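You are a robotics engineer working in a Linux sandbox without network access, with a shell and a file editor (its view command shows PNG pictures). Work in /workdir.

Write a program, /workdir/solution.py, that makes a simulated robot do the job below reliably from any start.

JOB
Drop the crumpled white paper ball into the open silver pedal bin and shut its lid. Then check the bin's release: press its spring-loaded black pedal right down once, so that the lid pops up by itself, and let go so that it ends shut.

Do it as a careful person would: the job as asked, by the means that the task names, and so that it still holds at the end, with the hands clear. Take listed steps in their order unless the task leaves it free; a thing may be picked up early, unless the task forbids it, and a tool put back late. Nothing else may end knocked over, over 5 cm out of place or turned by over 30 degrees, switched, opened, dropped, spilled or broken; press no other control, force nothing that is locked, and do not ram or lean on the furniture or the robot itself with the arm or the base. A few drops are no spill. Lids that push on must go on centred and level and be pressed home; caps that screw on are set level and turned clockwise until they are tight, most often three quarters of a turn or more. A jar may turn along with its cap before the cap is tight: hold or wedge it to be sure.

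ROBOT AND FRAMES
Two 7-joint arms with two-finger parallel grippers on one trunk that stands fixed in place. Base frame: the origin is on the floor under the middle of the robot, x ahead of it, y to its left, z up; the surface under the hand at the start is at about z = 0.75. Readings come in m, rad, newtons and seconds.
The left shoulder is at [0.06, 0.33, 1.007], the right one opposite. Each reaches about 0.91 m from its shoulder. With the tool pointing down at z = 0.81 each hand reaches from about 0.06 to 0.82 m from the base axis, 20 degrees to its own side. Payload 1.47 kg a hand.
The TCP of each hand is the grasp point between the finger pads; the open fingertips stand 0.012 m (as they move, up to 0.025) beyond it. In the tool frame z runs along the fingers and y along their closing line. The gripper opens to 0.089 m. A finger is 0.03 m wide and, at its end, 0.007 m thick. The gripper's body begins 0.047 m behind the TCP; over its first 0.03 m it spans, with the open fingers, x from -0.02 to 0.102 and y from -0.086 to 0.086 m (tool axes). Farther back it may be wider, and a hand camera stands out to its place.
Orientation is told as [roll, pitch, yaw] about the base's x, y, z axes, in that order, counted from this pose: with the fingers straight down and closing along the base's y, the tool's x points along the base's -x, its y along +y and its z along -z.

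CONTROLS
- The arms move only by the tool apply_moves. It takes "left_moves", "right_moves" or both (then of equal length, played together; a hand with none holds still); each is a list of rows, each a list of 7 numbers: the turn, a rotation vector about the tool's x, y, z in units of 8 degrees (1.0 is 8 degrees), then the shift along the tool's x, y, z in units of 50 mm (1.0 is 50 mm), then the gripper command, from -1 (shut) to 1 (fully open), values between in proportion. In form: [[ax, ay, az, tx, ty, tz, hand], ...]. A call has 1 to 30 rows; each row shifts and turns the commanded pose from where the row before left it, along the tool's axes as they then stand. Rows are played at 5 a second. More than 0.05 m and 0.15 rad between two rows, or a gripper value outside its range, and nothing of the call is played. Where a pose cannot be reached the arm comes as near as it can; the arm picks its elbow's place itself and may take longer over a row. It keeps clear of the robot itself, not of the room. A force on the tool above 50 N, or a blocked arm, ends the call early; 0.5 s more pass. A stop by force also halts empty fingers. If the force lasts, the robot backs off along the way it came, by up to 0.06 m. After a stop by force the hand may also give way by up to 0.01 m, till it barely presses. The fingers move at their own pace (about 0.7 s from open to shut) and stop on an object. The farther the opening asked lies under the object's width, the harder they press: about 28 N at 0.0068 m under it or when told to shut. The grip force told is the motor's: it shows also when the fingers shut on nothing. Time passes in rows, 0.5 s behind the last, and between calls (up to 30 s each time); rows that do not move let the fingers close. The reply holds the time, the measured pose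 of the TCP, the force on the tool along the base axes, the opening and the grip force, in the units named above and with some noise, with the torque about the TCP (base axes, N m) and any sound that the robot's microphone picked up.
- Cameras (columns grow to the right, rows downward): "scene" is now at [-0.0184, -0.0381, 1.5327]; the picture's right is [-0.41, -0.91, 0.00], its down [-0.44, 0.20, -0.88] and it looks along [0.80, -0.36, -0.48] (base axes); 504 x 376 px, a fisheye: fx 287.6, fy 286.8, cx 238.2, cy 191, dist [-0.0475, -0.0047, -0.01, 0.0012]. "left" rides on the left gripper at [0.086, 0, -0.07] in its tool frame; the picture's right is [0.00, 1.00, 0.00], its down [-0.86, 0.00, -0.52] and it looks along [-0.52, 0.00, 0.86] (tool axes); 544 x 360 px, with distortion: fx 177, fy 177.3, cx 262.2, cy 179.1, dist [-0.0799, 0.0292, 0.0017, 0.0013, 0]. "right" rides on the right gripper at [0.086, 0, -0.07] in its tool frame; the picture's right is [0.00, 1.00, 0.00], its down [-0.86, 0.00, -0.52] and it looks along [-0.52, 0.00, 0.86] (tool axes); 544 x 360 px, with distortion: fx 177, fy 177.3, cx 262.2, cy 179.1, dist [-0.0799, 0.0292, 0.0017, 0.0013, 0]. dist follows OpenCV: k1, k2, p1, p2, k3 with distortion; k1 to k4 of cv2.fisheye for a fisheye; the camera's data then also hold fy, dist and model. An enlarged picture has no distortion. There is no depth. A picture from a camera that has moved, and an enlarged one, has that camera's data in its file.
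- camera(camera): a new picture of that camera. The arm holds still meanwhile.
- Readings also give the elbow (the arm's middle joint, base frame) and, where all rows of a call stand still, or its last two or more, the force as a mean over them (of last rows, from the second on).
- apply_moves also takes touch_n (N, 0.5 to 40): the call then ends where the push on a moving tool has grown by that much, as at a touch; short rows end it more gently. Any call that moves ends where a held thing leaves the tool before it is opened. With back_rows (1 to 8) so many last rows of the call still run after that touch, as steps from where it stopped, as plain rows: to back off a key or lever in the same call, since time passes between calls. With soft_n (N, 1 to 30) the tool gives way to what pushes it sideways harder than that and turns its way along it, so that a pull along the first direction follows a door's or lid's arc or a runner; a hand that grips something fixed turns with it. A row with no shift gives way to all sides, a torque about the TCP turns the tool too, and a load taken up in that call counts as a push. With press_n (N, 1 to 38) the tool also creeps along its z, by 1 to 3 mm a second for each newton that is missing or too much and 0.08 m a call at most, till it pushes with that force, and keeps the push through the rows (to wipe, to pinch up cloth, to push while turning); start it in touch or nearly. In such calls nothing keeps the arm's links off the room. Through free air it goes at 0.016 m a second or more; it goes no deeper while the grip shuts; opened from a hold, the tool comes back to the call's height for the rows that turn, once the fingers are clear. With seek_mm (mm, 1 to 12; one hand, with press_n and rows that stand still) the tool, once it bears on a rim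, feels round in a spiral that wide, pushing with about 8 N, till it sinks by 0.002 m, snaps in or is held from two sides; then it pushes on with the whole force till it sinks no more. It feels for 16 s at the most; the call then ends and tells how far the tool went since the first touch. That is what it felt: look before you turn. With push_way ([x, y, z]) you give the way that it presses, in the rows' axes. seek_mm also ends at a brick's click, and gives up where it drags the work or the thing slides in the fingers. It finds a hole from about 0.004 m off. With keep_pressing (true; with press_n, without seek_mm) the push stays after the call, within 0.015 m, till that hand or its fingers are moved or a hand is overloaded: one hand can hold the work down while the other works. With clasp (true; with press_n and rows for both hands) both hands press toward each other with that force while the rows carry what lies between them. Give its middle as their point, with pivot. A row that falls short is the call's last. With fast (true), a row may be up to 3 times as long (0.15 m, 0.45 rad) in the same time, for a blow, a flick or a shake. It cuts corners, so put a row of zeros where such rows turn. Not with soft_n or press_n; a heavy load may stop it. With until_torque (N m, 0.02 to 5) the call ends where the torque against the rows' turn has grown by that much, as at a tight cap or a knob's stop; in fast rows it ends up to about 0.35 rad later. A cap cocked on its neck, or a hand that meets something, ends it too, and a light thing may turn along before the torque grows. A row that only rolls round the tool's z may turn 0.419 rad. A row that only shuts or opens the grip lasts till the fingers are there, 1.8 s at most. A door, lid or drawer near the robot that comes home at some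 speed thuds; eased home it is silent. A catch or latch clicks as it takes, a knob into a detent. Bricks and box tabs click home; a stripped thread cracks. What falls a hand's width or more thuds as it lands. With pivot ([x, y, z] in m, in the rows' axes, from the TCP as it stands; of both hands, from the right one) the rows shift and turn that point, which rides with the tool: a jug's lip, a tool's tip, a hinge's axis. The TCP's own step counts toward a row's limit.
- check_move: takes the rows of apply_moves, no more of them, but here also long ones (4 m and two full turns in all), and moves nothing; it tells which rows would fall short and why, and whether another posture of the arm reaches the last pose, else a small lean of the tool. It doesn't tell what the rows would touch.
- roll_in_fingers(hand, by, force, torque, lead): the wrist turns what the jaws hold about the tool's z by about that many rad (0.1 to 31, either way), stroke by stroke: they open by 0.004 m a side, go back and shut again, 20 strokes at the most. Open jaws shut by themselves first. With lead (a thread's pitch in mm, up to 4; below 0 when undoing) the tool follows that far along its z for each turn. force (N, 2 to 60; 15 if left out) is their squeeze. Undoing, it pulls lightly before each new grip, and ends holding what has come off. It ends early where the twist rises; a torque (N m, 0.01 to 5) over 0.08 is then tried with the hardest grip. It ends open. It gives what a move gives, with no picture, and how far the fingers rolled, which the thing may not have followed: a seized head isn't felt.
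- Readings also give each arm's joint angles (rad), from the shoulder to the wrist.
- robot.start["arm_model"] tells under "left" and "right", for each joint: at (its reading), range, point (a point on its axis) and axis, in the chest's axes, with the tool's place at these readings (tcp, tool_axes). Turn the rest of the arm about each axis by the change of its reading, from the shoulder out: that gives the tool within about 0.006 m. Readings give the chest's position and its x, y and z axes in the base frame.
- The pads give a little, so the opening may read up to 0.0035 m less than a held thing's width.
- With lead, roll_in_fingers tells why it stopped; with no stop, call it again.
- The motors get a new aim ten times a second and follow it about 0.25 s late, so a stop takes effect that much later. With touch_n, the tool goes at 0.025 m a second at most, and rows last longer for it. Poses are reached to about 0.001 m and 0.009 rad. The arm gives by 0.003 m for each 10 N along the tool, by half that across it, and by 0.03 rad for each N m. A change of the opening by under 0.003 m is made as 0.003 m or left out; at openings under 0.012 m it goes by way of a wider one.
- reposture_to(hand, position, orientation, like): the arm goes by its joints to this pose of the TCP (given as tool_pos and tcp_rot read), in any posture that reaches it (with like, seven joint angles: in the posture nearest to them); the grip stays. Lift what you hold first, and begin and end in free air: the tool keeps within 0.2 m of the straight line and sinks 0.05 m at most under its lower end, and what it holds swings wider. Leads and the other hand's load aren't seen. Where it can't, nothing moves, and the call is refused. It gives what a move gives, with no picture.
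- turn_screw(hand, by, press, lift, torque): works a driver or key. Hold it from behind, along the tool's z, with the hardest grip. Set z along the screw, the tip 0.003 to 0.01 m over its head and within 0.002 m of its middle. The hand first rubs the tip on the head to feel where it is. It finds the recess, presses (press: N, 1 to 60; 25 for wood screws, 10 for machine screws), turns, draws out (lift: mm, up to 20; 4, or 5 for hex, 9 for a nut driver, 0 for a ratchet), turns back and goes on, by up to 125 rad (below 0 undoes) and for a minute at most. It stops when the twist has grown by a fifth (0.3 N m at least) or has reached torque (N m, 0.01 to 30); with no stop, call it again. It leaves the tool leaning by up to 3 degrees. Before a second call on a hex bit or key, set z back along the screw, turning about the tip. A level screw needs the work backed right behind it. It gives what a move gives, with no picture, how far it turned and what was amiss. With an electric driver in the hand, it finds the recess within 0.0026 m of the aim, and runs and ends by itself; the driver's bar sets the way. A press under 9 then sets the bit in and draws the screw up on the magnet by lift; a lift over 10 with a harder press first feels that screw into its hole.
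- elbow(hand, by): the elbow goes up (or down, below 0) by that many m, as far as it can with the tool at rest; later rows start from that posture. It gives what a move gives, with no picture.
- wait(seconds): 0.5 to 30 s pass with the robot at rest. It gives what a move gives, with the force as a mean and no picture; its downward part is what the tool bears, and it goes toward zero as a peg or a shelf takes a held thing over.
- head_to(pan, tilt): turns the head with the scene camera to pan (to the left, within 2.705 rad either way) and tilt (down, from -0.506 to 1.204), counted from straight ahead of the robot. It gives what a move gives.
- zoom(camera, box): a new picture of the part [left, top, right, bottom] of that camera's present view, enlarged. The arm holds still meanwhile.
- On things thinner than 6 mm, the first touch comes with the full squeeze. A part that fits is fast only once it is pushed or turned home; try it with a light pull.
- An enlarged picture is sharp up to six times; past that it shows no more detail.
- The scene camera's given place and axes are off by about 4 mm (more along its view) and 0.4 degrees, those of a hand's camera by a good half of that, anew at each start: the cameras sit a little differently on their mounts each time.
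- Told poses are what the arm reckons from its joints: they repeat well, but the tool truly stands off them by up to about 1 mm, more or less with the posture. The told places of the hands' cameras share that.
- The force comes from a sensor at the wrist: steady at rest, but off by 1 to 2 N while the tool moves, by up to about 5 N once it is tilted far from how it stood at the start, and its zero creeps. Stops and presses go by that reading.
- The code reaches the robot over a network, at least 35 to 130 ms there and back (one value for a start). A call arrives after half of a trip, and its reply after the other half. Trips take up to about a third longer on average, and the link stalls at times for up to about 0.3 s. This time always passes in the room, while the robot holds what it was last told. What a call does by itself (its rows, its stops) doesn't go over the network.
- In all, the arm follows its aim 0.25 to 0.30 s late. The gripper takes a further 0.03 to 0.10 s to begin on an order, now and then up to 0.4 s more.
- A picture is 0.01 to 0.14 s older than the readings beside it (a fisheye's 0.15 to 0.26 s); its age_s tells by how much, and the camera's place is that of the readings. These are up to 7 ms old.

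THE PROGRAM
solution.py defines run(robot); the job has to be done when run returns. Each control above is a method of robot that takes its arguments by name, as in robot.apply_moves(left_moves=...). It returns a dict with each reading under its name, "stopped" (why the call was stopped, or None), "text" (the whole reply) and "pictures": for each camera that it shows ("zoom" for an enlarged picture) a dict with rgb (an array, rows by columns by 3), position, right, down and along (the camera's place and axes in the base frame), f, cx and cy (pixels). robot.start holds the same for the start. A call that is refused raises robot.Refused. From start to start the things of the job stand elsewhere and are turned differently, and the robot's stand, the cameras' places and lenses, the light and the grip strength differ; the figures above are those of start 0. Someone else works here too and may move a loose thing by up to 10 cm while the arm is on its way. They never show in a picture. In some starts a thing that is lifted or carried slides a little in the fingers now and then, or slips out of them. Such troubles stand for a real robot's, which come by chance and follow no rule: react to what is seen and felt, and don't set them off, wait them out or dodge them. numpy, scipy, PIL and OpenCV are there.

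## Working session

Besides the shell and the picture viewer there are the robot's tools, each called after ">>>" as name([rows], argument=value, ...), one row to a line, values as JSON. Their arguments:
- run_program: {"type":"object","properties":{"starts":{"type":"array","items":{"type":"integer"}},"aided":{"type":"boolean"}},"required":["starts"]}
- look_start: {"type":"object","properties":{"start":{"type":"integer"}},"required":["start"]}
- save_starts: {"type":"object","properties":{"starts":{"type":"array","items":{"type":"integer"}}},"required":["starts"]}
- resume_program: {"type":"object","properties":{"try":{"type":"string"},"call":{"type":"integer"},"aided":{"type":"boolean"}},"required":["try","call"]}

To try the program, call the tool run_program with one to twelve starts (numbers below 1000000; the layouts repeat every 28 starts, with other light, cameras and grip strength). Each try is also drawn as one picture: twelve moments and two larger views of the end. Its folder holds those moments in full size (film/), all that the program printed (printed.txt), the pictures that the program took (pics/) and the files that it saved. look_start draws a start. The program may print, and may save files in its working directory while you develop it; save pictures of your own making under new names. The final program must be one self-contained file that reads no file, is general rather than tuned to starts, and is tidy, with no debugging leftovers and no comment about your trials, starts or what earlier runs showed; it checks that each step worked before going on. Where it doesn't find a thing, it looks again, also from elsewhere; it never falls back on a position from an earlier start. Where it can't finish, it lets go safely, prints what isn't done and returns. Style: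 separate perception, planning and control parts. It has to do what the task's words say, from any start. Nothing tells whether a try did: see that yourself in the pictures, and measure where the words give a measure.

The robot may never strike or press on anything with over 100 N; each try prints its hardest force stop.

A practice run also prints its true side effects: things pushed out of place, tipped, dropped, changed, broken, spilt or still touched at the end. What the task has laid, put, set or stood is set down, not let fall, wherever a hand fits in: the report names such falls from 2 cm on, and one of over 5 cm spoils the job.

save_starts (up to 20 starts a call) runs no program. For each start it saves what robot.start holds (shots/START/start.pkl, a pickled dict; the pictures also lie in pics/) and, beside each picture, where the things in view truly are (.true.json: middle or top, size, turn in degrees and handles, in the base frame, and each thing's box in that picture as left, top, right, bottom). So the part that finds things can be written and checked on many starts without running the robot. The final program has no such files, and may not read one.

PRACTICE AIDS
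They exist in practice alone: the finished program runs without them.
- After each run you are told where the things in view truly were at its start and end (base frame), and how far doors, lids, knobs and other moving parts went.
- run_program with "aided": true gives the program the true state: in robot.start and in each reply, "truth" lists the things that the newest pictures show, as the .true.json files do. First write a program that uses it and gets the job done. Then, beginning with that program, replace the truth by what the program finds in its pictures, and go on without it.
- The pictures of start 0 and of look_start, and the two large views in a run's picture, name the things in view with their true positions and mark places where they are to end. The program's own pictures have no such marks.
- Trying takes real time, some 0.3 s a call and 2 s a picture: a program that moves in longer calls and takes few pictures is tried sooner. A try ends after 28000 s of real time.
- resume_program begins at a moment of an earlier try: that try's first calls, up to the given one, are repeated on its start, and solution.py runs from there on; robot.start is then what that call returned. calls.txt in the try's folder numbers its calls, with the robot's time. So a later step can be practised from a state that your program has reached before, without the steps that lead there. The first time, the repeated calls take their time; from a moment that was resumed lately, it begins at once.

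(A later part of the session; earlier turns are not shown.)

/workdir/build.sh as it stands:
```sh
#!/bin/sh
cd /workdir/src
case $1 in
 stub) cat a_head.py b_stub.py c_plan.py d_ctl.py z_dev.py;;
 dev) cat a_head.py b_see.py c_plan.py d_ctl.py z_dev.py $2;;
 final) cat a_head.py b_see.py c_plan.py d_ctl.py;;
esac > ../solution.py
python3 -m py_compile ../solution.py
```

```bash
cd /workdir && cat src/c_plan.py
```

```text
# ---------------------------------------------------------------------------- planning

CANDIDATES = 1500
CLUTTER_HEIGHT = 0.13
CAGE_GAP = 0.048
HELD_GAP = 0.03
HOVER = 0.09
LID_LEAVE = 0.07
PEDAL_READY = 0.02
PEDAL_LEAVE = 0.06


class ArmModel:
    """Kinematics of one arm and a cover of spheres for it, for many postures at once."""

    def __init__(self, start, side):
        model = start["arm_model"][side]
        chest = np.array(start["chest position"])
        self.reference = np.array(model["at"])
        self.low, self.high = np.array(model["range"]).T
        self.points = np.array(model["point"]) + chest
        self.axes = unit(np.array(model["axis"]))
        self.tcp = np.array(model["tcp"]) + chest
        self.tool = Rotation.from_matrix(np.array(model["tool_axes"]).T).as_matrix()
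        self.skews = np.array([np.cross(np.eye(3), axis) for axis in self.axes])
        self.shoulder = self.points[0]
        self.outward = 1.0 if side == "left" else -1.0
        self.rest = self.reference.copy()
        self.rest[0] += 0.6 * self.outward * self.axes[0, 2]

    def forward(self, joints):
        """The tool's place and axes, and a point on each joint's axis with its direction."""
        change = (joints - self.reference)[..., None, None]
        turns = (np.eye(3) + np.sin(change) * self.skews
                 + (1 - np.cos(change)) * (self.skews @ self.skews))
        rotation, shift = np.tile(np.eye(3), (len(joints), 1, 1)), np.zeros(3)
        points, axes = [], []
        for i in range(7):
            points.append(rotation @ self.points[i] + shift)
            axes.append(rotation @ self.axes[i])
            rotation = rotation @ turns[:, i]
            shift = points[-1] - rotation @ self.points[i]
        return (rotation @ self.tcp + shift, rotation @ self.tool,
                np.stack(points, 1), np.stack(axes, 1))

    def track(self, joints, place, rotation):
        """The least change of the joints that takes the tool to a pose nearby."""
        for _ in range(2):
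            now, axes_now, points, axes = self.forward(joints)
            twist = 0.5 * np.cross(axes_now, rotation, axis=1).sum(2)
            error = np.concatenate([place - now, twist], 1)
            columns = np.concatenate([np.cross(axes, now[:, None] - points), axes], 2)
            normal = np.swapaxes(columns, 1, 2) @ columns + 1e-4 * np.eye(6)
            change = (columns @ np.linalg.solve(normal, error[..., None]))[..., 0]
            joints = joints + np.clip(change, -0.3, 0.3)
        return joints, length(error[:, :3]) + 0.2 * length(twist)

    def spheres(self, joints, gap):
        """Middles and radii of the spheres round the "fingers", the "hand" and the "links"."""
        place, rotation, points, axes = self.forward(joints)
        tip, half = fingertip_reach(gap), gap / 2
        fingers = [(x, y * (half + 0.0035), tip - z, 0.004)
                   for x in (-0.011, 0.011) for y in (-1, 1) for z in (0.004, 0.024)]
        hand = [(0, y * (half + out), z, 0.018)
                for y in (-1, 1) for out, z in ((0.018, tip - 0.055), (0.026, -0.062))]
        hand += [(0, -0.02, -0.068, 0.022), (0, 0.02, -0.068, 0.022), (0.086, 0, -0.078, 0.024),
                 (0, -0.014, -0.104, 0.037), (0, 0.014, -0.104, 0.037), (0.06, 0, -0.11, 0.015),
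                 (0, 0, -0.145, 0.047), (0, 0, -0.195, 0.047)]
        cover = {}
        for name, rows in (("fingers", np.array(fingers)), ("hand", np.array(hand))):
            cover[name] = place[:, None] + rows[:, :3] @ np.swapaxes(rotation, 1, 2), rows[:, 3]
        elbow, wrist = points[:, 3], points[:, 4]
        forearm = axes[:, 4] * np.sum((wrist - elbow) * axes[:, 4], 1, keepdims=True)
        bow = self.outward * axes[:, 5]
        links = [(place - 0.245 * rotation[:, :, 2], 0.052), (wrist, 0.052),
                 (wrist + 0.065 * bow, 0.05), (wrist - 0.25 * forearm + 0.075 * bow, 0.045),
                 (wrist - 0.45 * forearm + 0.02 * bow, 0.058), (wrist - 0.7 * forearm, 0.055),
                 (wrist - 0.95 * forearm, 0.06), (elbow, 0.08),
                 ((points[:, 1] + points[:, 2]) / 2, 0.07)]
        cover["links"] = np.stack([m for m, _ in links], 1), np.array([r for _, r in links])
        return cover

    def strain(self, joints):
        """How near each posture is to a joint's end, or to a straight or folded elbow."""
        room = np.minimum(joints - self.low, self.high - joints).min(1)
        return np.minimum(room, np.minimum(joints[:, 3] - 0.45, 2.95 - joints[:, 3]))


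@dataclass
class Stop:
    """A pose on a path; while planning, one pose for each candidate path."""
    name: str
    place: np.ndarray
    rotation: np.ndarray
    gap: float
    lid: float = None
    near: tuple = ()

    @property
    def camera(self):
        return self.place + self.rotation @ CAMERA_PLACE

    def squint(self, point):
        """How far a point lies off the line of sight of the hand's camera."""
        return np.arccos(np.sum(unit(point - self.camera) * (self.rotation @ CAMERA_LOOK), -1))

    def backed(self, name, distance):
        return replace(self, name=name, place=self.place - distance * self.rotation[..., 2])

    def raised(self, name, height):
        return replace(self, name=name, place=self.place + height * UP)


class Planner:
    """Draws candidate paths for one arm from its present posture, and ranks those that are clear."""

    MARGINS = {"fingers": 0.006, "hand": 0.01, "links": 0.02}

    def __init__(self, model, joints, other_arm, bin_, random):
        self.model, self.joints, self.bin, self.random = model, joints, bin_, random
        self.other_arm = other_arm
        place, rotation, _, _ = model.forward(joints[None])
        self.here = Stop("here", place[0], rotation[0], FULL_GAP)

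    def draw(self, low, high):
        return self.random.uniform(low, high, CANDIDATES)

    def draw_degrees(self, low, high):
        return np.radians(self.draw(low, high))

    def stray(self, place):
        """Random offsets from a place, on the whole upwards and towards the robot."""
        inward = self.draw(0, 0.2)[:, None] * unit(self.model.shoulder + 0.4 * UP - place)
        return self.draw(0, 1)[:, None] * (inward + self.random.normal(0, 0.1, (CANDIDATES, 3)))

    def detours(self, end):
        """Two random stops on the way to another, some of them turning the long way round."""
        twist = self.random.choice([0, 0, -2 * np.pi, 2 * np.pi], CANDIDATES)
        whole = turn_between(self.here.rotation, end.rotation)
        stops = []
        for share in (1 / 3, 2 / 3):
            place = self.here.place + share * (end.place - self.here.place)
            wobble = self.draw(0, 1)[:, None] * self.random.normal(0, 0.2, (CANDIDATES, 3))
            rotation = (self.here.rotation @ Rotation.from_rotvec(share * whole + wobble).as_matrix()
                        @ turn("z", share * twist))
            place = place + self.stray(place)
            place[:, 2] = np.maximum(place[:, 2], TABLE_Z + CLUTTER_HEIGHT)
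            stops.append(Stop("approach", place, rotation, end.gap))
        return stops

    def clearance(self, joints, stop, bin_):
        """The least room that each posture leaves beyond the margins, and a price for crowding."""
        least, crowding = np.inf, 0.0
        for part, (middles, radii) in self.model.spheres(joints, stop.gap).items():
            gaps = distances_to_bin(bin_, middles)
            gaps["table"] = middles[..., 2] - bin_.foot[2] - CLUTTER_HEIGHT * (part == "links")
            gaps["mast"] = length(middles[..., :2] - [-0.11, 0.0]) - 0.05
            if part != "fingers":
                others, other_radii = self.other_arm
                gaps["arm"] = (length(middles[:, :, None] - others) - other_radii).min(2)
            for name, gap in gaps.items():
                if name in stop.near and (part == "fingers" or name == "pedal"):
                    continue
                room = (gap - radii).min(1) - self.MARGINS[part]
                least = np.minimum(least, room)
                crowding = crowding + np.exp(-np.maximum(room, 0) / 0.015)
        return least, crowding

    def rank(self, stops, price=0.0):
        """The paths through these stops that are clear and within reach, the best first."""
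        shape = (CANDIDATES,)
        price = np.broadcast_to(price, shape).astype(float)
        alive = np.flatnonzero(np.isfinite(price))
        joints = np.tile(self.joints, (len(alive), 1))
        stops = [replace(s, place=np.broadcast_to(s.place, shape + (3,)),
                         rotation=np.broadcast_to(s.rotation, shape + (3, 3)))
                 for s in [self.here] + stops]
        lid = self.bin.lid
        start_room = self.clearance(self.joints[None], replace(stops[1], near=()), self.bin)[0][0]
        least_room = min(0.0, start_room - 0.002)
        least_strain = min(0.08, self.model.strain(self.joints[None])[0] - 0.02)
        for start, end in zip(stops, stops[1:]):
            if not len(alive):
                return []
            lid_before, lid = lid, lid if end.lid is None else end.lid
            shift, swing = end.place - start.place, turn_between(start.rotation, end.rotation)
            span = length(shift) + 0.15 * length(swing)
            price = price + span
            steps = int(max(span[alive].max() / 0.035, abs(lid - lid_before) / 0.15)) + 1
            for share in np.arange(1, steps + 1) / steps:
                if not len(alive):
                    return []
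                rotation = start.rotation[alive] @ Rotation.from_rotvec(share * swing[alive]).as_matrix()
                moved, error = self.model.track(
                    joints, start.place[alive] + share * shift[alive], rotation)
                bin_ = replace(self.bin, lid=lid_before + share * (lid - lid_before))
                room, crowding = self.clearance(moved, end, bin_)
                strain = self.model.strain(moved)
                effort = length(moved - joints)
                price[alive] += 0.1 * effort + (span[alive] / steps) * (
                    6 * crowding + 8 * np.exp(-np.maximum(strain, 0) / 0.15))
                good = (room > least_room) & (strain > least_strain) & (error < 0.01)
                alive, joints = alive[good], moved[good]
            least_room = 0.0
        return [[replace(s, place=s.place[i], rotation=s.rotation[i]) for s in stops[1:]]
                for i in alive[np.argsort(price[alive])]]

    def by_way_of_detours(self, stops, price=0.0):
        return self.rank(self.detours(stops[0]) + stops, price)

    def to_rest(self):
        """Paths to the resting posture, beside the robot and out of the head's view of the bin."""
        bend = self.draw(0, 1)[:, None] * self.random.normal(0, 0.6, (CANDIDATES, 7))
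        stops = []
        for share in (0.1, 0.25, 0.4, 0.55, 0.7, 0.85, 1.0):
            postures = (self.joints + share * (self.model.rest - self.joints)
                        + np.sin(np.pi * share) * bend)
            stops.append(Stop("approach", *self.model.forward(postures)[:2], FULL_GAP))
        return self.rank(stops)

    def to_ball(self, ball):
        """Paths to a grasp with the fingertips at the table, upright and across the narrow way."""
        lean = self.draw_degrees(-45, 45) * (self.draw(0, 1) < 0.5)
        rotation = turn("z", self.draw_degrees(-180, 180)) @ turn("y", lean) @ TOOL_DOWN
        height = fingertip_reach(HELD_GAP) * np.cos(lean) + FINGER_HALF_WIDTH * np.abs(np.sin(lean))
        place = ball.place - ((height - BALL_HEIGHT) / np.cos(lean))[:, None] * rotation[..., 2]
        grasp = Stop("grasp", place, rotation, FULL_GAP, near=("table",))
        price = 4 * np.abs(lean) + 40 * ball.width_along(rotation[..., 1])
        return self.by_way_of_detours([grasp.backed("approach", HOVER), grasp], price)

    def to_look_behind(self):
        """Paths to a place beside the bin from which the hand's camera sees what it hides."""
        place = self.bin.foot + np.stack(
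            [self.draw(-0.1, 0.1), self.model.outward * self.draw(0.22, 0.35), self.draw(0.3, 0.5)], 1)
        rotation = (turn("z", self.draw_degrees(-180, 180)) @ turn("y", self.draw_degrees(0, 30))
                    @ TOOL_DOWN)
        stop = Stop("approach", place, rotation, FULL_GAP)
        hidden = self.bin.foot + 0.15 * unit(at_height(self.bin.foot, 0))
        return self.by_way_of_detours([stop], 3 * stop.squint(hidden) - 3 * stop.camera[:, 0])

    def over_mouth(self):
        """Poses just over the bin's opening from which the hand's camera sees its floor."""
        away = self.bin.foot - self.model.shoulder
        heading = np.arctan2(away[1], away[0]) + self.draw_degrees(-35, 35)
        rotation = (turn("z", heading) @ turn("y", -self.draw_degrees(0, 60)) @ TOOL_DOWN
                    @ turn("z", np.pi + self.draw_degrees(-70, 70)))
        offset = np.stack([self.draw(0, 0.03), self.draw(-0.02, 0.02),
                           BIN_HEIGHT + self.draw(0.04, 0.07)], 1)
        stop = Stop("approach", self.bin.on_body(offset), rotation, FULL_GAP)
        aside = length((stop.camera - self.bin.foot)[:, :2])
        sees_floor = (aside < 0.085) & (stop.squint(self.bin.foot) < 0.55)
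        return stop, np.where(sees_floor, 10 * length(offset[:, :2]), np.inf)

    def to_mouth(self):
        stop, price = self.over_mouth()
        return self.by_way_of_detours([stop], price)

    def to_drop(self):
        """Paths that carry the ball low towards the bin, then up and over its opening."""
        drop, price = self.over_mouth()
        stops = self.detours(drop)
        here, home = (unit(at_height(point - self.bin.foot, 0))
                      for point in (self.here.place, self.model.shoulder))
        for stop, lowest, highest in zip(stops, (0.08, BIN_HEIGHT), (0.3, BIN_HEIGHT + 0.1)):
            here = unit(here + self.draw(0, 1)[:, None] * (home - here))
            radius = self.draw(0.15, 0.32)
            outward = rotate(turn("z", self.draw_degrees(-30, 30)), here)
            stop.place = (self.bin.foot + radius[:, None] * outward
                          + self.draw(lowest, highest)[:, None] * UP)
            price = price + 2 * radius
        return self.rank(stops + [drop], price)

    def to_shut_lid(self):
        """Paths that take the tab loosely between the fingers and lead it down its arc."""
        side = np.sign((self.bin.foot - self.model.shoulder) @ self.bin.axes[:, 1])
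        swings = self.draw_degrees(0, 35), self.draw_degrees(0, 80)
        dips = self.draw_degrees(-10, 10), self.draw_degrees(0, 28)
        lags = self.draw_degrees(-12, 12), self.draw_degrees(0, 30)
        across = np.array([[1.0, 0, 0], [0, 0, side], [0, -side, 0]])
        corner = np.array([-FINGER_HALF_WIDTH, side * CAGE_GAP / 2, fingertip_reach(CAGE_GAP)])
        angles = np.append(np.linspace(self.bin.lid, 0.14, 9), [0.0])
        stops = []
        for angle in angles:
            share = 1 - angle / self.bin.lid
            swing, dip, lag = (first + share * (last - first) for first, last in (swings, dips, lags))
            bin_ = replace(self.bin, lid=angle)
            rotation = (bin_.lid_axes @ turn("y", -lag) @ across
                        @ turn("y", -swing) @ turn("x", -side * dip))
            depth = np.interp(angle, [0.15, 0.6], [0.263, 0.252])
            slack = np.interp(angle, [0.0, 0.14], [0.022, 0.018])
            anchor = bin_.on_lid(np.array([depth, -side * 0.012, -slack]))
            stops.append(Stop("lead" if angle > 0.1 else "land", anchor - rotation @ corner,
                              rotation, CAGE_GAP, angle, near=("lid", "body")))
        stops[0].name = "straddle"
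        ready = replace(stops[0].backed("approach", 0.085), near=())
        return self.by_way_of_detours([ready] + stops + [stops[-1].backed("leave", LID_LEAVE)])

    def to_pedal(self):
        """Paths that set the shut fingertips over the pedal and push it straight down."""
        lean = self.draw_degrees(20, 50)
        heading = self.bin.yaw + self.draw_degrees(-35, 35)
        flip = self.random.choice([0, np.pi], CANDIDATES)
        rotation = turn("z", heading) @ turn("y", lean) @ TOOL_DOWN @ turn("z", flip)
        edge = np.stack([-FINGER_HALF_WIDTH * np.cos(flip), 0 * flip, fingertip_reach(0) + 0 * flip], 1)
        spot = self.bin.on_body(PEDAL_MIDDLE + [0.009, 0, PEDAL_HALF[2]])
        touch = Stop("touch", spot - rotate(rotation, edge), rotation, 0.0, near=("pedal",))
        ready = touch.raised("ready", PEDAL_READY)
        above = replace(ready.backed("approach", PEDAL_LEAVE), near=())
        down = replace(touch.raised("press", -PEDAL_TRAVEL), lid=1.25, near=("pedal", "table"))
        price = 1.0 * np.abs(heading - self.bin.yaw) + 1.0 * np.abs(lean - 0.5)
        return self.by_way_of_detours([above, ready, touch, down], price)
```

```bash
cd /workdir && cat src/d_ctl.py src/z_dev.py
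```

```text
# ----------------------------------------------------------------------------- control

TRIES = 4
BALL_TRIES = 10
LID_SHUT = np.radians(7)
LID_POPPED = np.radians(50)
WORKPLACE = np.array([0.6, 0.0, TABLE_Z])


class Hand:
    """One arm with its gripper: turns stops into rows and keeps the readings up to date."""

    def __init__(self, robot, readings, side):
        self.robot, self.readings, self.side = robot, readings, side
        self.model = ArmModel(robot.start, side)
        self.asked_gap = FULL_GAP
        self.sounds = ""

    def reading(self, name):
        return np.array(self.readings[f"{self.side}_{name}"], float)

    @property
    def place(self):
        return self.reading("tool_pos")

    @property
    def rotation(self):
        return Rotation.from_euler("xyz", self.reading("tcp_rot")).as_matrix() @ TOOL_DOWN

    @property
    def joints(self):
        return self.reading("joint angles")

    @property
    def holds_something(self):
        return self.asked_gap == 0 and self.reading("finger_gap") > 0.004

    @property
    def at_rest(self):
        return length(self.place - self.model.forward(self.model.rest[None])[0][0]) < 0.03

    def spheres(self):
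        cover = self.model.spheres(self.joints[None], FULL_GAP)
        parts = cover["hand"], cover["links"]
        return np.concatenate([m[0] for m, _ in parts]), np.concatenate([r for _, r in parts])

    def row(self, swing, shift):
        return [*map(float, swing / np.radians(8)), *map(float, shift / 0.05),
                2 * self.asked_gap / FULL_GAP - 1]

    def rows(self, stops, step, swing_step):
        place, rotation, rows = self.place, self.rotation, []
        for stop in stops:
            shift, swing = stop.place - place, turn_between(rotation, stop.rotation)
            count = int(max(length(shift) / step, length(swing) / swing_step)) + 1
            for done in range(count):
                axes = rotation @ Rotation.from_rotvec(swing * done / count).as_matrix()
                rows.append(self.row(swing / count, shift @ axes / count))
            place, rotation = stop.place, stop.rotation
        return rows

    def play(self, rows, **options):
        """Plays the rows and tells why they were stopped, if they were."""
        for first in range(0, len(rows), 30):
            moves = {f"{self.side}_moves": rows[first:first + 30]}
            reply = self.robot.apply_moves(**moves, **options)
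            self.readings.update(reply)
            self.sounds += str(reply.get("heard", ""))
            if reply["stopped"]:
                return reply["stopped"]
        return None

    def can_follow(self, stops):
        try:
            reply = self.robot.check_move(**{f"{self.side}_moves": self.rows(stops, 1.0, 1.5)})
        except self.robot.Refused:
            return False
        return not any("fall short" in name for name in reply)

    def follow(self, stops, step=0.035, **options):
        """Goes through the stops and makes sure that the last one is reached."""
        stopped = self.play(self.rows(stops, step, 0.13), **options)
        missed = length(stops[-1].place - self.place) + 0.15 * length(
            turn_between(self.rotation, stops[-1].rotation))
        if stopped or missed > 0.015:
            raise Setback(stopped or f"the {self.side} arm fell short of its aim")

    def shift(self, vector, step, **options):
        """Shifts the commanded pose in a straight line; tells why it stopped, if it did."""
        count = int(length(vector) / step) + 1
        return self.play([self.row(np.zeros(3), vector @ self.rotation / count)] * count, **options)

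    def withdraw(self, distance):
        self.shift(-distance * self.rotation[:, 2], 0.012)

    def set_gap(self, gap):
        if gap != self.asked_gap:
            self.asked_gap = gap
            self.play([self.row(np.zeros(3), np.zeros(3))])


class Eyes:
    """The head and the cameras."""

    def __init__(self, robot):
        self.robot = robot
        self.place = np.array(robot.start["pictures"]["scene"]["position"])
        self.aim = None

    def of_hand(self, hand):
        return View(self.robot.camera(camera=hand.side)["pictures"][hand.side], from_hand=True)

    def towards(self, point):
        """A picture from the head, turned to face a point."""
        x, y, z = point - self.place
        aim = {"pan": float(np.arctan2(y, x)), "tilt": float(min(np.arctan2(-z, np.hypot(x, y)), 1.2))}
        if aim != self.aim:
            self.aim = aim
            self.robot.head_to(**aim)
            self.robot.wait(seconds=0.5)
        return View(self.robot.camera(camera="scene")["pictures"]["scene"])

    def close_up(self, middle, radius):
        """An enlarged picture from the head of the sphere round a point."""
        wide = self.towards(middle)
        centre, half = wide.project(middle), wide.focal * radius / length(middle - wide.position)
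        box = [*np.maximum(centre - half, 0), *np.minimum(centre + half, wide.size)]
        return View(self.robot.zoom(camera="scene", box=[int(v) for v in box])["pictures"]["zoom"])


def named(path, name):
    return [stop for stop in path if stop.name == name]


class Job:
    """The steps of the job, each of them checked and tried again where it did not work."""

    def __init__(self, robot):
        self.robot = robot
        self.readings = dict(robot.start)
        self.hands = [Hand(robot, self.readings, side) for side in SIDES]
        self.eyes = Eyes(robot)
        self.random = np.random.default_rng(0)
        self.bin = None
        self.bin_from_head = None
        self.ball = None

    def pause(self, seconds):
        self.readings.update(self.robot.wait(seconds=seconds))

    @contextmanager
    def attempt(self):
        """Lets a setback end an attempt, and gives things time to come to rest after it."""
        try:
            yield
        except Setback as reason:
            print(f"Setback: {reason}.")
            self.pause(1.0)

    # Moving

    def nearest(self, point):
        return min(self.hands, key=lambda hand: length(hand.model.shoulder - point))

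    def other(self, hand):
        return next(other for other in self.hands if other is not hand)

    def path_for(self, hand, paths_for):
        """The best path for a hand that is clear and that the robot can follow."""
        planner = Planner(hand.model, hand.joints, self.other(hand).spheres(), self.bin, self.random)
        for _ in range(3):
            for path in paths_for(planner)[:6]:
                if hand.can_follow(path):
                    return path
        raise Setback(f"no clear path was found for the {hand.side} arm")

    def approach(self, favourite, paths_for, gap):
        """Takes a hand, or else the other, to the start of its work, with the idle one at rest."""
        for hand in favourite, self.other(favourite):
            self.rest(self.other(hand))
            with self.attempt():
                path = self.path_for(hand, paths_for)
                break
        else:
            raise Setback("neither arm gets there")
        hand.set_gap(gap)
        hand.follow(named(path, "approach"))
        return hand, path

    def rest(self, hand):
        for _ in range(TRIES):
            if hand.at_rest:
                return hand.set_gap(FULL_GAP)
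            with self.attempt():
                hand.follow(self.path_for(hand, Planner.to_rest))
        raise Failure(f"the {hand.side} arm does not get clear")

    def clear_hands(self):
        for hand in self.hands:
            self.rest(hand)

    # Looking

    def find_bin(self):
        for aside in (0.0, -0.4, 0.4):
            foot = fit_mouth(self.eyes.towards(WORKPLACE + [0, aside, BIN_HEIGHT]),
                             WORKPLACE + [0, aside, 0], 0.4)
            if foot is not None:
                self.bin_from_head = fit_bin(self.eyes.close_up(foot + BIN_HEIGHT * UP, 0.33), foot)
            if self.bin_from_head is not None:
                foot = at_height(self.bin_from_head.foot, TABLE_Z)
                self.bin = replace(self.bin_from_head, foot=foot)
                return
        raise Failure("no open bin is to be seen")

    def read_lid(self):
        """Looks how far the lid is open."""
        view = self.eyes.close_up(self.bin_from_head.mouth, 0.33)
        self.bin = replace(self.bin, lid=lid_angle(view, self.bin_from_head))
        return self.bin.lid

    def lookouts(self):
        """Views in search of the ball: first from where the cameras are, then from elsewhere."""
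        first = self.nearest(self.bin.foot if self.ball is None else self.ball.place)
        hands = first, self.other(first)
        yield self.eyes.towards(self.bin.foot)
        yield from map(self.eyes.of_hand, hands)
        self.clear_hands()
        for aside in (-0.3, 0.3):
            yield self.eyes.towards(self.bin.foot + [0, aside, 0])
        for hand in hands:
            yield self.eyes.of_hand(hand)
            for paths_for in (Planner.to_mouth, Planner.to_look_behind):
                with self.attempt():
                    hand.follow(self.path_for(hand, paths_for))
                yield self.eyes.of_hand(hand)
            self.rest(hand)

    def find_ball(self):
        """The ball on the table, if possible as two views agree on it; None if it is in the bin."""
        sightings = []
        for view in self.lookouts():
            if ball_inside(view, self.bin):
                return None
            for ball in balls_on_table(view, self.bin, self.bin.foot, 0.6):
                if any(length(ball.place - other.place) < 0.035 and length(view.position - seer) > 0.1
                       for other, seer in sightings):
                    return ball
                sightings.append((ball, view.position))
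        if not sightings:
            raise Failure("the ball is to be seen neither on the table nor in the bin")
        return max((ball for ball, _ in sightings), key=lambda ball: ball.contrast)

    def sight_ball(self, hand):
        """Looks at the ball from the hand over it, and tells how far it lies from where it was."""
        before = self.ball.place
        balls = balls_on_table(self.eyes.of_hand(hand), self.bin, before, 0.17)
        if not balls:
            raise Setback("the ball is no longer where it was seen")
        self.ball = balls[0]
        return self.ball.place - before

    def sight_mouth(self, hand):
        """Looks at the opening from the hand over it, and tells how far it lies from where it was."""
        before = self.bin.foot
        foot = fit_mouth(self.eyes.of_hand(hand), before, 0.06)
        if foot is None:
            raise Setback("the opening of the bin is not seen under the hand")
        self.bin = replace(self.bin, foot=at_height(foot, TABLE_Z))
        return self.bin.foot - before

    # The ball

    def hover_over_ball(self):
        """Brings an open hand over the ball, turned to its narrow way; gives it with its grasp."""
        hand = self.nearest(self.ball.place)
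        for look in range(TRIES):
            hand, path = self.approach(hand, lambda planner: planner.to_ball(self.ball), FULL_GAP)
            moved = self.sight_ball(hand)
            excess = self.ball.width_along(hand.rotation[:, 1]) - self.ball.widths.min()
            if length(moved) < 0.015 and (excess < 0.01 or look > 0):
                return hand, replace(path[-1], place=path[-1].place + moved)
        raise Setback("the ball does not stay in one place")

    def pick(self):
        hand, grasp = self.hover_over_ball()
        try:
            hand.follow([grasp.backed("approach", HOVER / 2)], 0.02)
            if length(self.sight_ball(hand)) > 0.012:
                raise Setback("the ball has been moved")
            hand.follow([grasp], 0.005, touch_n=6)
            hand.set_gap(0.0)
        finally:
            hand.withdraw(0.06)
        if not hand.holds_something:
            raise Setback("the ball did not stay in the fingers")
        return hand

    def drop(self, hand):
        """Carries the ball over the opening, lets it go, and looks whether it lies in the bin."""
        high = hand.place[2] > self.bin.mouth[2]
        hand.follow(self.path_for(hand, Planner.to_mouth if high else Planner.to_drop), 0.028)
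        if length(self.sight_mouth(hand)) > 0.025:
            raise Setback("the hand is not over the middle of the bin")
        hand.set_gap(FULL_GAP)
        self.pause(1.0)
        if not ball_inside(self.eyes.of_hand(hand), self.bin):
            raise Setback("the ball is not seen in the bin")

    def bin_the_ball(self):
        self.find_bin()
        for _ in range(BALL_TRIES):
            with self.attempt():
                holder = next((hand for hand in self.hands if hand.holds_something), None)
                if holder is None:
                    self.ball = self.find_ball()
                    if self.ball is None:
                        return
                return self.drop(holder or self.pick())
        raise Failure("the ball did not get into the bin")

    # The lid

    def lead_lid_down(self):
        beside = min(self.bin.on_body(np.array([[0, 0.4, 0], [0, -0.4, 0]])), key=length)
        hand, path = self.approach(self.nearest(beside), Planner.to_shut_lid, CAGE_GAP)
        try:
            hand.follow(named(path, "straddle"), 0.005, touch_n=8)
            hand.follow(named(path, "lead"), 0.014)
            self.bin = replace(self.bin, lid=0.0)
            hand.follow(named(path, "land"), 0.004, touch_n=8)
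        finally:
            hand.withdraw(LID_LEAVE)

    def shut_lid(self):
        for _ in range(TRIES):
            with self.attempt():
                self.lead_lid_down()
            self.clear_hands()
            if self.read_lid() < LID_SHUT:
                return
        raise Failure("the lid does not shut")

    # The pedal

    def press_pedal(self):
        """Pushes the pedal to its stop and eases it up again; tells whether the lid popped up."""
        hand, path = self.approach(self.nearest(self.bin.on_body(PEDAL_MIDDLE)), Planner.to_pedal, 0.0)
        try:
            hand.follow(named(path, "ready"), 0.012)
            top, hand.sounds = hand.place[2], ""
            hand.shift(-(PEDAL_READY + PEDAL_TRAVEL - 0.005) * UP, 0.002, touch_n=22)
            hand.shift(-0.02 * UP, 0.0008, touch_n=10)
            popped = self.read_lid() > LID_POPPED or "click" in hand.sounds
            hand.shift((top - 0.012 - hand.place[2]) * UP, 0.0013)
            hand.shift(0.012 * UP, 0.006)
            self.bin = replace(self.bin, lid=0.0)
        finally:
            hand.withdraw(PEDAL_LEAVE)
        return popped

    def check_release(self):
        for _ in range(TRIES):
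            popped = False
            with self.attempt():
                popped = self.press_pedal()
            self.clear_hands()
            if popped:
                break
        else:
            raise Failure("the pedal does not lift the lid")
        if self.read_lid() > LID_SHUT:
            print("The lid did not come down by itself.")
            self.shut_lid()

    # Giving up

    def let_go(self):
        """Sets a held ball back on the table and takes the hands away."""
        for hand in self.hands:
            if hand.holds_something:
                with self.attempt():
                    path = self.path_for(hand, lambda planner: planner.to_ball(self.ball))
                    hand.follow(named(path, "approach"))
                    hand.follow([path[-1].raised("set down", 0.005)], 0.005, touch_n=6)
                hand.set_gap(FULL_GAP)
                hand.withdraw(HOVER)
        if self.bin is not None:
            self.clear_hands()


def run(robot):
    job = Job(robot)
    steps = [("dropping the ball into the bin", job.bin_the_ball),
             ("shutting the lid", job.shut_lid),
             ("checking the pedal", job.check_release)]
    try:
        while steps:
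            steps[0][1]()
            print(f"Done: {steps.pop(0)[0]}.")
    except (Failure, robot.Refused) as reason:
        print(f"Not done: {', '.join(name for name, _ in steps)} ({reason}).")
        try:
            job.let_go()
        except (Failure, robot.Refused) as reason:
            print(f"Not done: taking the hands away ({reason}).")


import pickle as _pk, time as _tm, sys as _sys
np.set_printoptions(precision=4,suppress=True,linewidth=200)
if 'TRUTH' not in globals(): TRUTH={}
_LOG=open('trace.txt','w')
def _p(*a): print(*a,file=_LOG); _LOG.flush()
class _Spy:
    def __init__(s,r):
        s.r=r; s.start=r.start; s.Refused=r.Refused; s.log=[]; s.n=0; s.note(r.start); s.rd=dict(r.start)
    def note(s,rep):
        for t in rep.get('truth',[]): TRUTH[t['name']]=t
    def __getattr__(s,name):
        f=getattr(s.r,name)
        def g(**k):
            rep=f(**k); s.n+=1; s.note(rep)
            fr=_sys._getframe(1); st=[]
            while fr and fr.f_code.co_name!='_run': st.append(fr.f_code.co_name); fr=fr.f_back
            st=[x for x in st[::-1] if x not in('run','play','picture')]
            s.rd.update({a:b for a,b in rep.items() if a.startswith(('left_','right_'))})
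            s.log.append(dict(n=s.n,name=name,args=k,stack=st,rep=rep,truth=dict(TRUTH),rd={a:b for a,b in s.rd.items() if a.startswith(('left_','right_'))}))
            ex={a:b for a,b in rep.items() if not a.startswith(('left_','right_','chest','head p')) and 'allow a turn' not in a and a not in('text','pictures','truth','time') and b is not None}
            tr={a[-4:]:(b['now'] if 'now' in b else b['centre']) for a,b in TRUTH.items() if a!='pedal bin'}
            if name=='apply_moves':
                h='left' if 'left_moves' in k else 'right'
                _p(s.n,rep['time'],'/'.join(st[-3:]),h[0],len(k[h+'_moves']),rep[h+'_tool_pos'],'F',rep[h+'_contact_force'],'gap',rep[h+'_finger_gap'],'q',np.round(rep[h+'_joint angles'],2).tolist(),ex or '',tr or '')
            elif name=='check_move': _p(s.n,'check',rep['text'][:150])
            else: _p(s.n,name,k.get('camera',''),'/'.join(st[-3:]),rep.get('heard',''),tr or '')
            return rep
        return g
_real_run=run
def _run(robot):
    spy=_Spy(robot); t=_tm.process_time()
    try: (globals().get('_experiment') or _real_run)(spy)
    finally:
        _p('cpu',_tm.process_time()-t)
        _pk.dump(dict(start=robot.start,log=spy.log),open('log.pkl','wb'))
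run=_run
```

```bash
cd /workdir && ./build.sh dev && ls runs && cat fake.py
```

```text
003_start1
004_start1
005_start1
006_start1
007_start0
008_start14
008_start15
008_start17
008_start18
008_start19
008_start21
008_start26
008_start3
008_start5
008_start6
008_start8
008_start9
009_start0
009_start1
009_start10
009_start11
009_start12
009_start13
009_start16
009_start2
009_start20
009_start22
009_start4
009_start7
010_start11
010_start18
010_start2
010_start9
011_start14
011_start21
011_start22
011_start26
011_start5
011_start8
import sys,time,pickle,io,contextlib
import simplan
exec(''.join(open(f'src/{n}.py').read() for n in ['a_head','b_see','c_plan','d_ctl']))
np.set_printoptions(precision=2,suppress=True,linewidth=200)
class Fake:
    class Refused(Exception): pass
    def __init__(s,start):
        s.start=start; s.M={h:ArmModel(start,h) for h in SIDES}; s.q={h:np.array(start[h+'_joint angles']) for h in SIDES}; s.gap={h:FULL_GAP for h in SIDES}; s.minstrain=9
    def rd(s):
        r={'stopped':None}
        for h in SIDES:
            p,R,_,_=s.M[h].forward(s.q[h][None]); r[h+'_tool_pos']=p[0]; r[h+'_tcp_rot']=Rotation.from_matrix(R[0]@TOOL_DOWN.T).as_euler('xyz'); r[h+'_joint angles']=s.q[h]; r[h+'_finger_gap']=s.gap[h] or 0.035
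        return r
    def wait(s,seconds): return s.rd()
    def check_move(s,**k): return {}
    def apply_moves(s,left_moves=None,right_moves=None,touch_n=None):
        h='left' if left_moves else 'right'; m=s.M[h]; p,R,_,_=m.forward(s.q[h][None]); p,R=p[0],R[0]
        rows=np.array(left_moves or right_moves)
        if touch_n==10: rows=rows[:7]
        for r in rows:
            p=p+R@r[3:6]*.05; R=R@Rotation.from_rotvec(r[:3]*np.radians(8)).as_matrix(); s.gap[h]=(r[6]+1)/2*FULL_GAP
            s.q[h]=np.clip(m.track(s.q[h][None],p[None],R[None])[0][0],m.low,m.high); s.minstrain=min(s.minstrain,m.strain(s.q[h][None])[0])
        return s.rd()
def trial(s,seed,shift=0):
    st=pickle.load(open(f'shots/{s}/start.pkl','rb')); T,c=simplan.truth(s); rng=np.random.default_rng(seed*100+s)
    T=Bin(T.foot+[*rng.normal(0,.004,2),0],T.yaw,T.lid)
    while True:
        a=rng.uniform(0,6.28); c2=c+shift*np.array([np.cos(a),np.sin(a),0])
        if shift<0:
            a=np.arctan2(*(c-T.foot)[1::-1])+rng.uniform(-1,1); c2=T.foot+rng.uniform(.152,.22)*np.array([np.cos(a),np.sin(a),0])
        if min(g.min() for g in distances_to_bin(T,at_height(c2,.768)[None]).values())>0.025 and c2[0]>.26: break
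    t=np.linspace(0,6.28,30); ball=Ball(at_height(c2,.768),np.stack([.031*np.cos(t),.023*np.sin(t),0*t],1)@turn('z',rng.uniform(0,6.28)),1)
    R=Fake(st); job=Job(R); job.random=rng; job.readings.update(R.rd()); counts=[]
    def find_bin(): job.bin=T
    job.find_bin=find_bin; job.find_ball=lambda:ball; job.sight_ball=job.sight_mouth=lambda h:np.zeros(3); job.eyes.of_hand=lambda h:None
    globals()['ball_inside']=lambda *a:True
    job.read_lid=lambda:1.1 if job.hands[0].asked_gap==0 or job.hands[1].asked_gap==0 else job.bin.lid
    pf=job.path_for
    def path_for(hand,f):
        def g(pl):
            r=f(pl); name=f.__name__.replace('to_','').replace('<lambda>','ball'); counts.append(f'{hand.side[0]}:{name}={len(r)}')
            if r and name=='ball': counts.append(f'lean{np.degrees(np.arccos(min(1,-r[0][-1].rotation[2,2]))):.0f}')
            return r
        return pf(hand,g)
    job.path_for=path_for; out=io.StringIO(); res='ok'
    with contextlib.redirect_stdout(out):
        try: job.bin_the_ball(); job.shut_lid(); job.check_release()
        except Failure as e: res='FAIL '+str(e)
    print(s,seed,T.foot[:2],c2[:2],res,f'strain {R.minstrain:.2f}',' '.join(counts[:30]),'SHORT'*('short' in out.getvalue()),flush=True)
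if __name__=='__main__':
    for s in eval(sys.argv[1]): trial(s,int(sys.argv[2]),float(sys.argv[3]))
```

>>> run_program(starts=[5,23,24,25,27,28], aided=true)

```text
start 5: the program ran to its end; ended at 119 s after 61 calls; force stops 0; side effects: none; picture: runs/012_start5/film.png
truly, at the start (base frame, m): paper ball middle [0.672, -0.172, 0.763], turned 64.0 degrees; pedal bin lid middle [0.713, 0.005, 1.224], turned to 94.0 degrees (shut 0.0, open 94.0); pedal middle [0.485, 0.196, 0.789], turned to -0.0 degrees (shut 0.0, open 6.0)
truly, at the end (base frame, m): paper ball middle [0.674, 0.077, 0.786], turned -30.0 degrees; pedal bin lid middle [0.599, 0.101, 1.113], turned to -0.0 degrees (shut 0.0, open 94.0); pedal middle [0.485, 0.196, 0.789], turned to -0.0 degrees (shut 0.0, open 6.0)
truly, parts that move: pedal bin lid turns from 0 (shut) to 94 (open) degrees: 94 at the start, -0 to 94 on the way, -0 at the end; pedal turns from 0 (shut) to 6 (open) degrees: -0 at the start, -0 to 6.3 on the way, -0 at the end
Done: dropping the ball into the bin.
Done: shutting the lid.
Done: checking the pedal.

start 23: the program ran to its end; ended at 117 s after 58 calls; force stops 0; side effects: none; picture: runs/012_start23/film.png
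truly, at the start (base frame, m): paper ball middle [0.389, -0.277, 0.763], turned 26.0 degrees; pedal bin lid middle [0.663, -0.045, 1.224], turned to 94.0 degrees (shut 0.0, open 94.0); pedal middle [0.435, 0.146, 0.789], turned to -0.0 degrees (shut 0.0, open 6.0)
truly, at the end (base frame, m): paper ball middle [0.611, 0.099, 0.787], turned 171.0 degrees; pedal bin lid middle [0.549, 0.051, 1.113], turned to -0.0 degrees (shut 0.0, open 94.0); pedal middle [0.435, 0.146, 0.789], turned to -0.0 degrees (shut 0.0, open 6.0)
truly, parts that move: pedal bin lid turns from 0 (shut) to 94 (open) degrees: 94 at the start, -0 to 94 on the way, -0 at the end; pedal turns from 0 (shut) to 6 (open) degrees: -0 at the start, -0 to 6.4 on the way, -0 at the end
Done: dropping the ball into the bin.
Done: shutting the lid.
Done: checking the pedal.

start 24: the program ran to its end; ended at 119 s after 58 calls; force stops 0; side effects: none; picture: runs/012_start24/film.png
truly, at the start (base frame, m): paper ball middle [0.517, -0.151, 0.763], turned 99.0 degrees; pedal bin lid middle [0.713, 0.005, 1.224], turned to 94.0 degrees (shut 0.0, open 94.0); pedal middle [0.485, 0.196, 0.789], turned to -0.0 degrees (shut 0.0, open 6.0)
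truly, at the end (base frame, m): paper ball middle [0.598, 0.016, 0.786], turned -20.0 degrees; pedal bin lid middle [0.599, 0.101, 1.113], turned to -0.0 degrees (shut 0.0, open 94.0); pedal middle [0.485, 0.196, 0.789], turned to -0.0 degrees (shut 0.0, open 6.0)
truly, parts that move: pedal bin lid turns from 0 (shut) to 94 (open) degrees: 94 at the start, -0 to 94 on the way, -0 at the end; pedal turns from 0 (shut) to 6 (open) degrees: -0 at the start, -0 to 6.3 on the way, -0 at the end
Done: dropping the ball into the bin.
Done: shutting the lid.
Done: checking the pedal.

start 25: the program ran to its end; ended at 118 s after 58 calls; force stops 0; side effects: none; picture: runs/012_start25/film.png
truly, at the start (base frame, m): paper ball middle [0.463, -0.182, 0.763], turned 62.0 degrees; pedal bin lid middle [0.713, 0.005, 1.224], turned to 94.0 degrees (shut 0.0, open 94.0); pedal middle [0.485, 0.196, 0.789], turned to -0.0 degrees (shut 0.0, open 6.0)
truly, at the end (base frame, m): paper ball middle [0.674, 0.097, 0.787], turned 127.0 degrees; pedal bin lid middle [0.599, 0.101, 1.113], turned to -0.0 degrees (shut 0.0, open 94.0); pedal middle [0.485, 0.196, 0.789], turned to -0.0 degrees (shut 0.0, open 6.0)
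truly, parts that move: pedal bin lid turns from 0 (shut) to 94 (open) degrees: 94 at the start, -0 to 94 on the way, -0 at the end; pedal turns from 0 (shut) to 6 (open) degrees: -0 at the start, -0 to 6.3 on the way, -0 at the end
Done: dropping the ball into the bin.
Done: shutting the lid.
Done: checking the pedal.

start 27: the program ran to its end; ended at 120 s after 59 calls; force stops 0; side effects: none; picture: runs/012_start27/film.png
truly, at the start (base frame, m): paper ball middle [0.431, -0.36, 0.763], turned -65.0 degrees; pedal bin lid middle [0.663, -0.145, 1.224], turned to 94.0 degrees (shut 0.0, open 94.0); pedal middle [0.435, 0.046, 0.789], turned to -0.0 degrees (shut 0.0, open 6.0)
truly, at the end (base frame, m): paper ball middle [0.564, -0.003, 0.787], turned -154.0 degrees; pedal bin lid middle [0.549, -0.049, 1.113], turned to -0.0 degrees (shut 0.0, open 94.0); pedal middle [0.435, 0.046, 0.789], turned to -0.0 degrees (shut 0.0, open 6.0)
truly, parts that move: pedal bin lid turns from 0 (shut) to 94 (open) degrees: 94 at the start, -0 to 94 on the way, -0 at the end; pedal turns from 0 (shut) to 6 (open) degrees: -0 at the start, -0 to 6.4 on the way, -0 at the end
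Done: dropping the ball into the bin.
Done: shutting the lid.
Done: checking the pedal.

start 28: the program ran to its end; ended at 116 s after 61 calls; force stops 0; side effects: none; picture: runs/012_start28/film.png
truly, at the start (base frame, m): paper ball middle [0.323, -0.224, 0.763], turned 39.0 degrees; pedal bin lid middle [0.713, 0.005, 1.224], turned to 94.0 degrees (shut 0.0, open 94.0); pedal middle [0.485, 0.196, 0.789], turned to -0.0 degrees (shut 0.0, open 6.0)
truly, at the end (base frame, m): paper ball middle [0.662, 0.159, 0.787], turned -162.0 degrees; pedal bin lid middle [0.599, 0.101, 1.113], turned to -0.0 degrees (shut 0.0, open 94.0); pedal middle [0.485, 0.196, 0.789], turned to -0.0 degrees (shut 0.0, open 6.0)
truly, parts that move: pedal bin lid turns from 0 (shut) to 94 (open) degrees: 94 at the start, -0 to 94 on the way, -0 at the end; pedal turns from 0 (shut) to 6 (open) degrees: -0 at the start, -0 to 6.4 on the way, -0 at the end
Done: dropping the ball into the bin.
Done: shutting the lid.
Done: checking the pedal.
```

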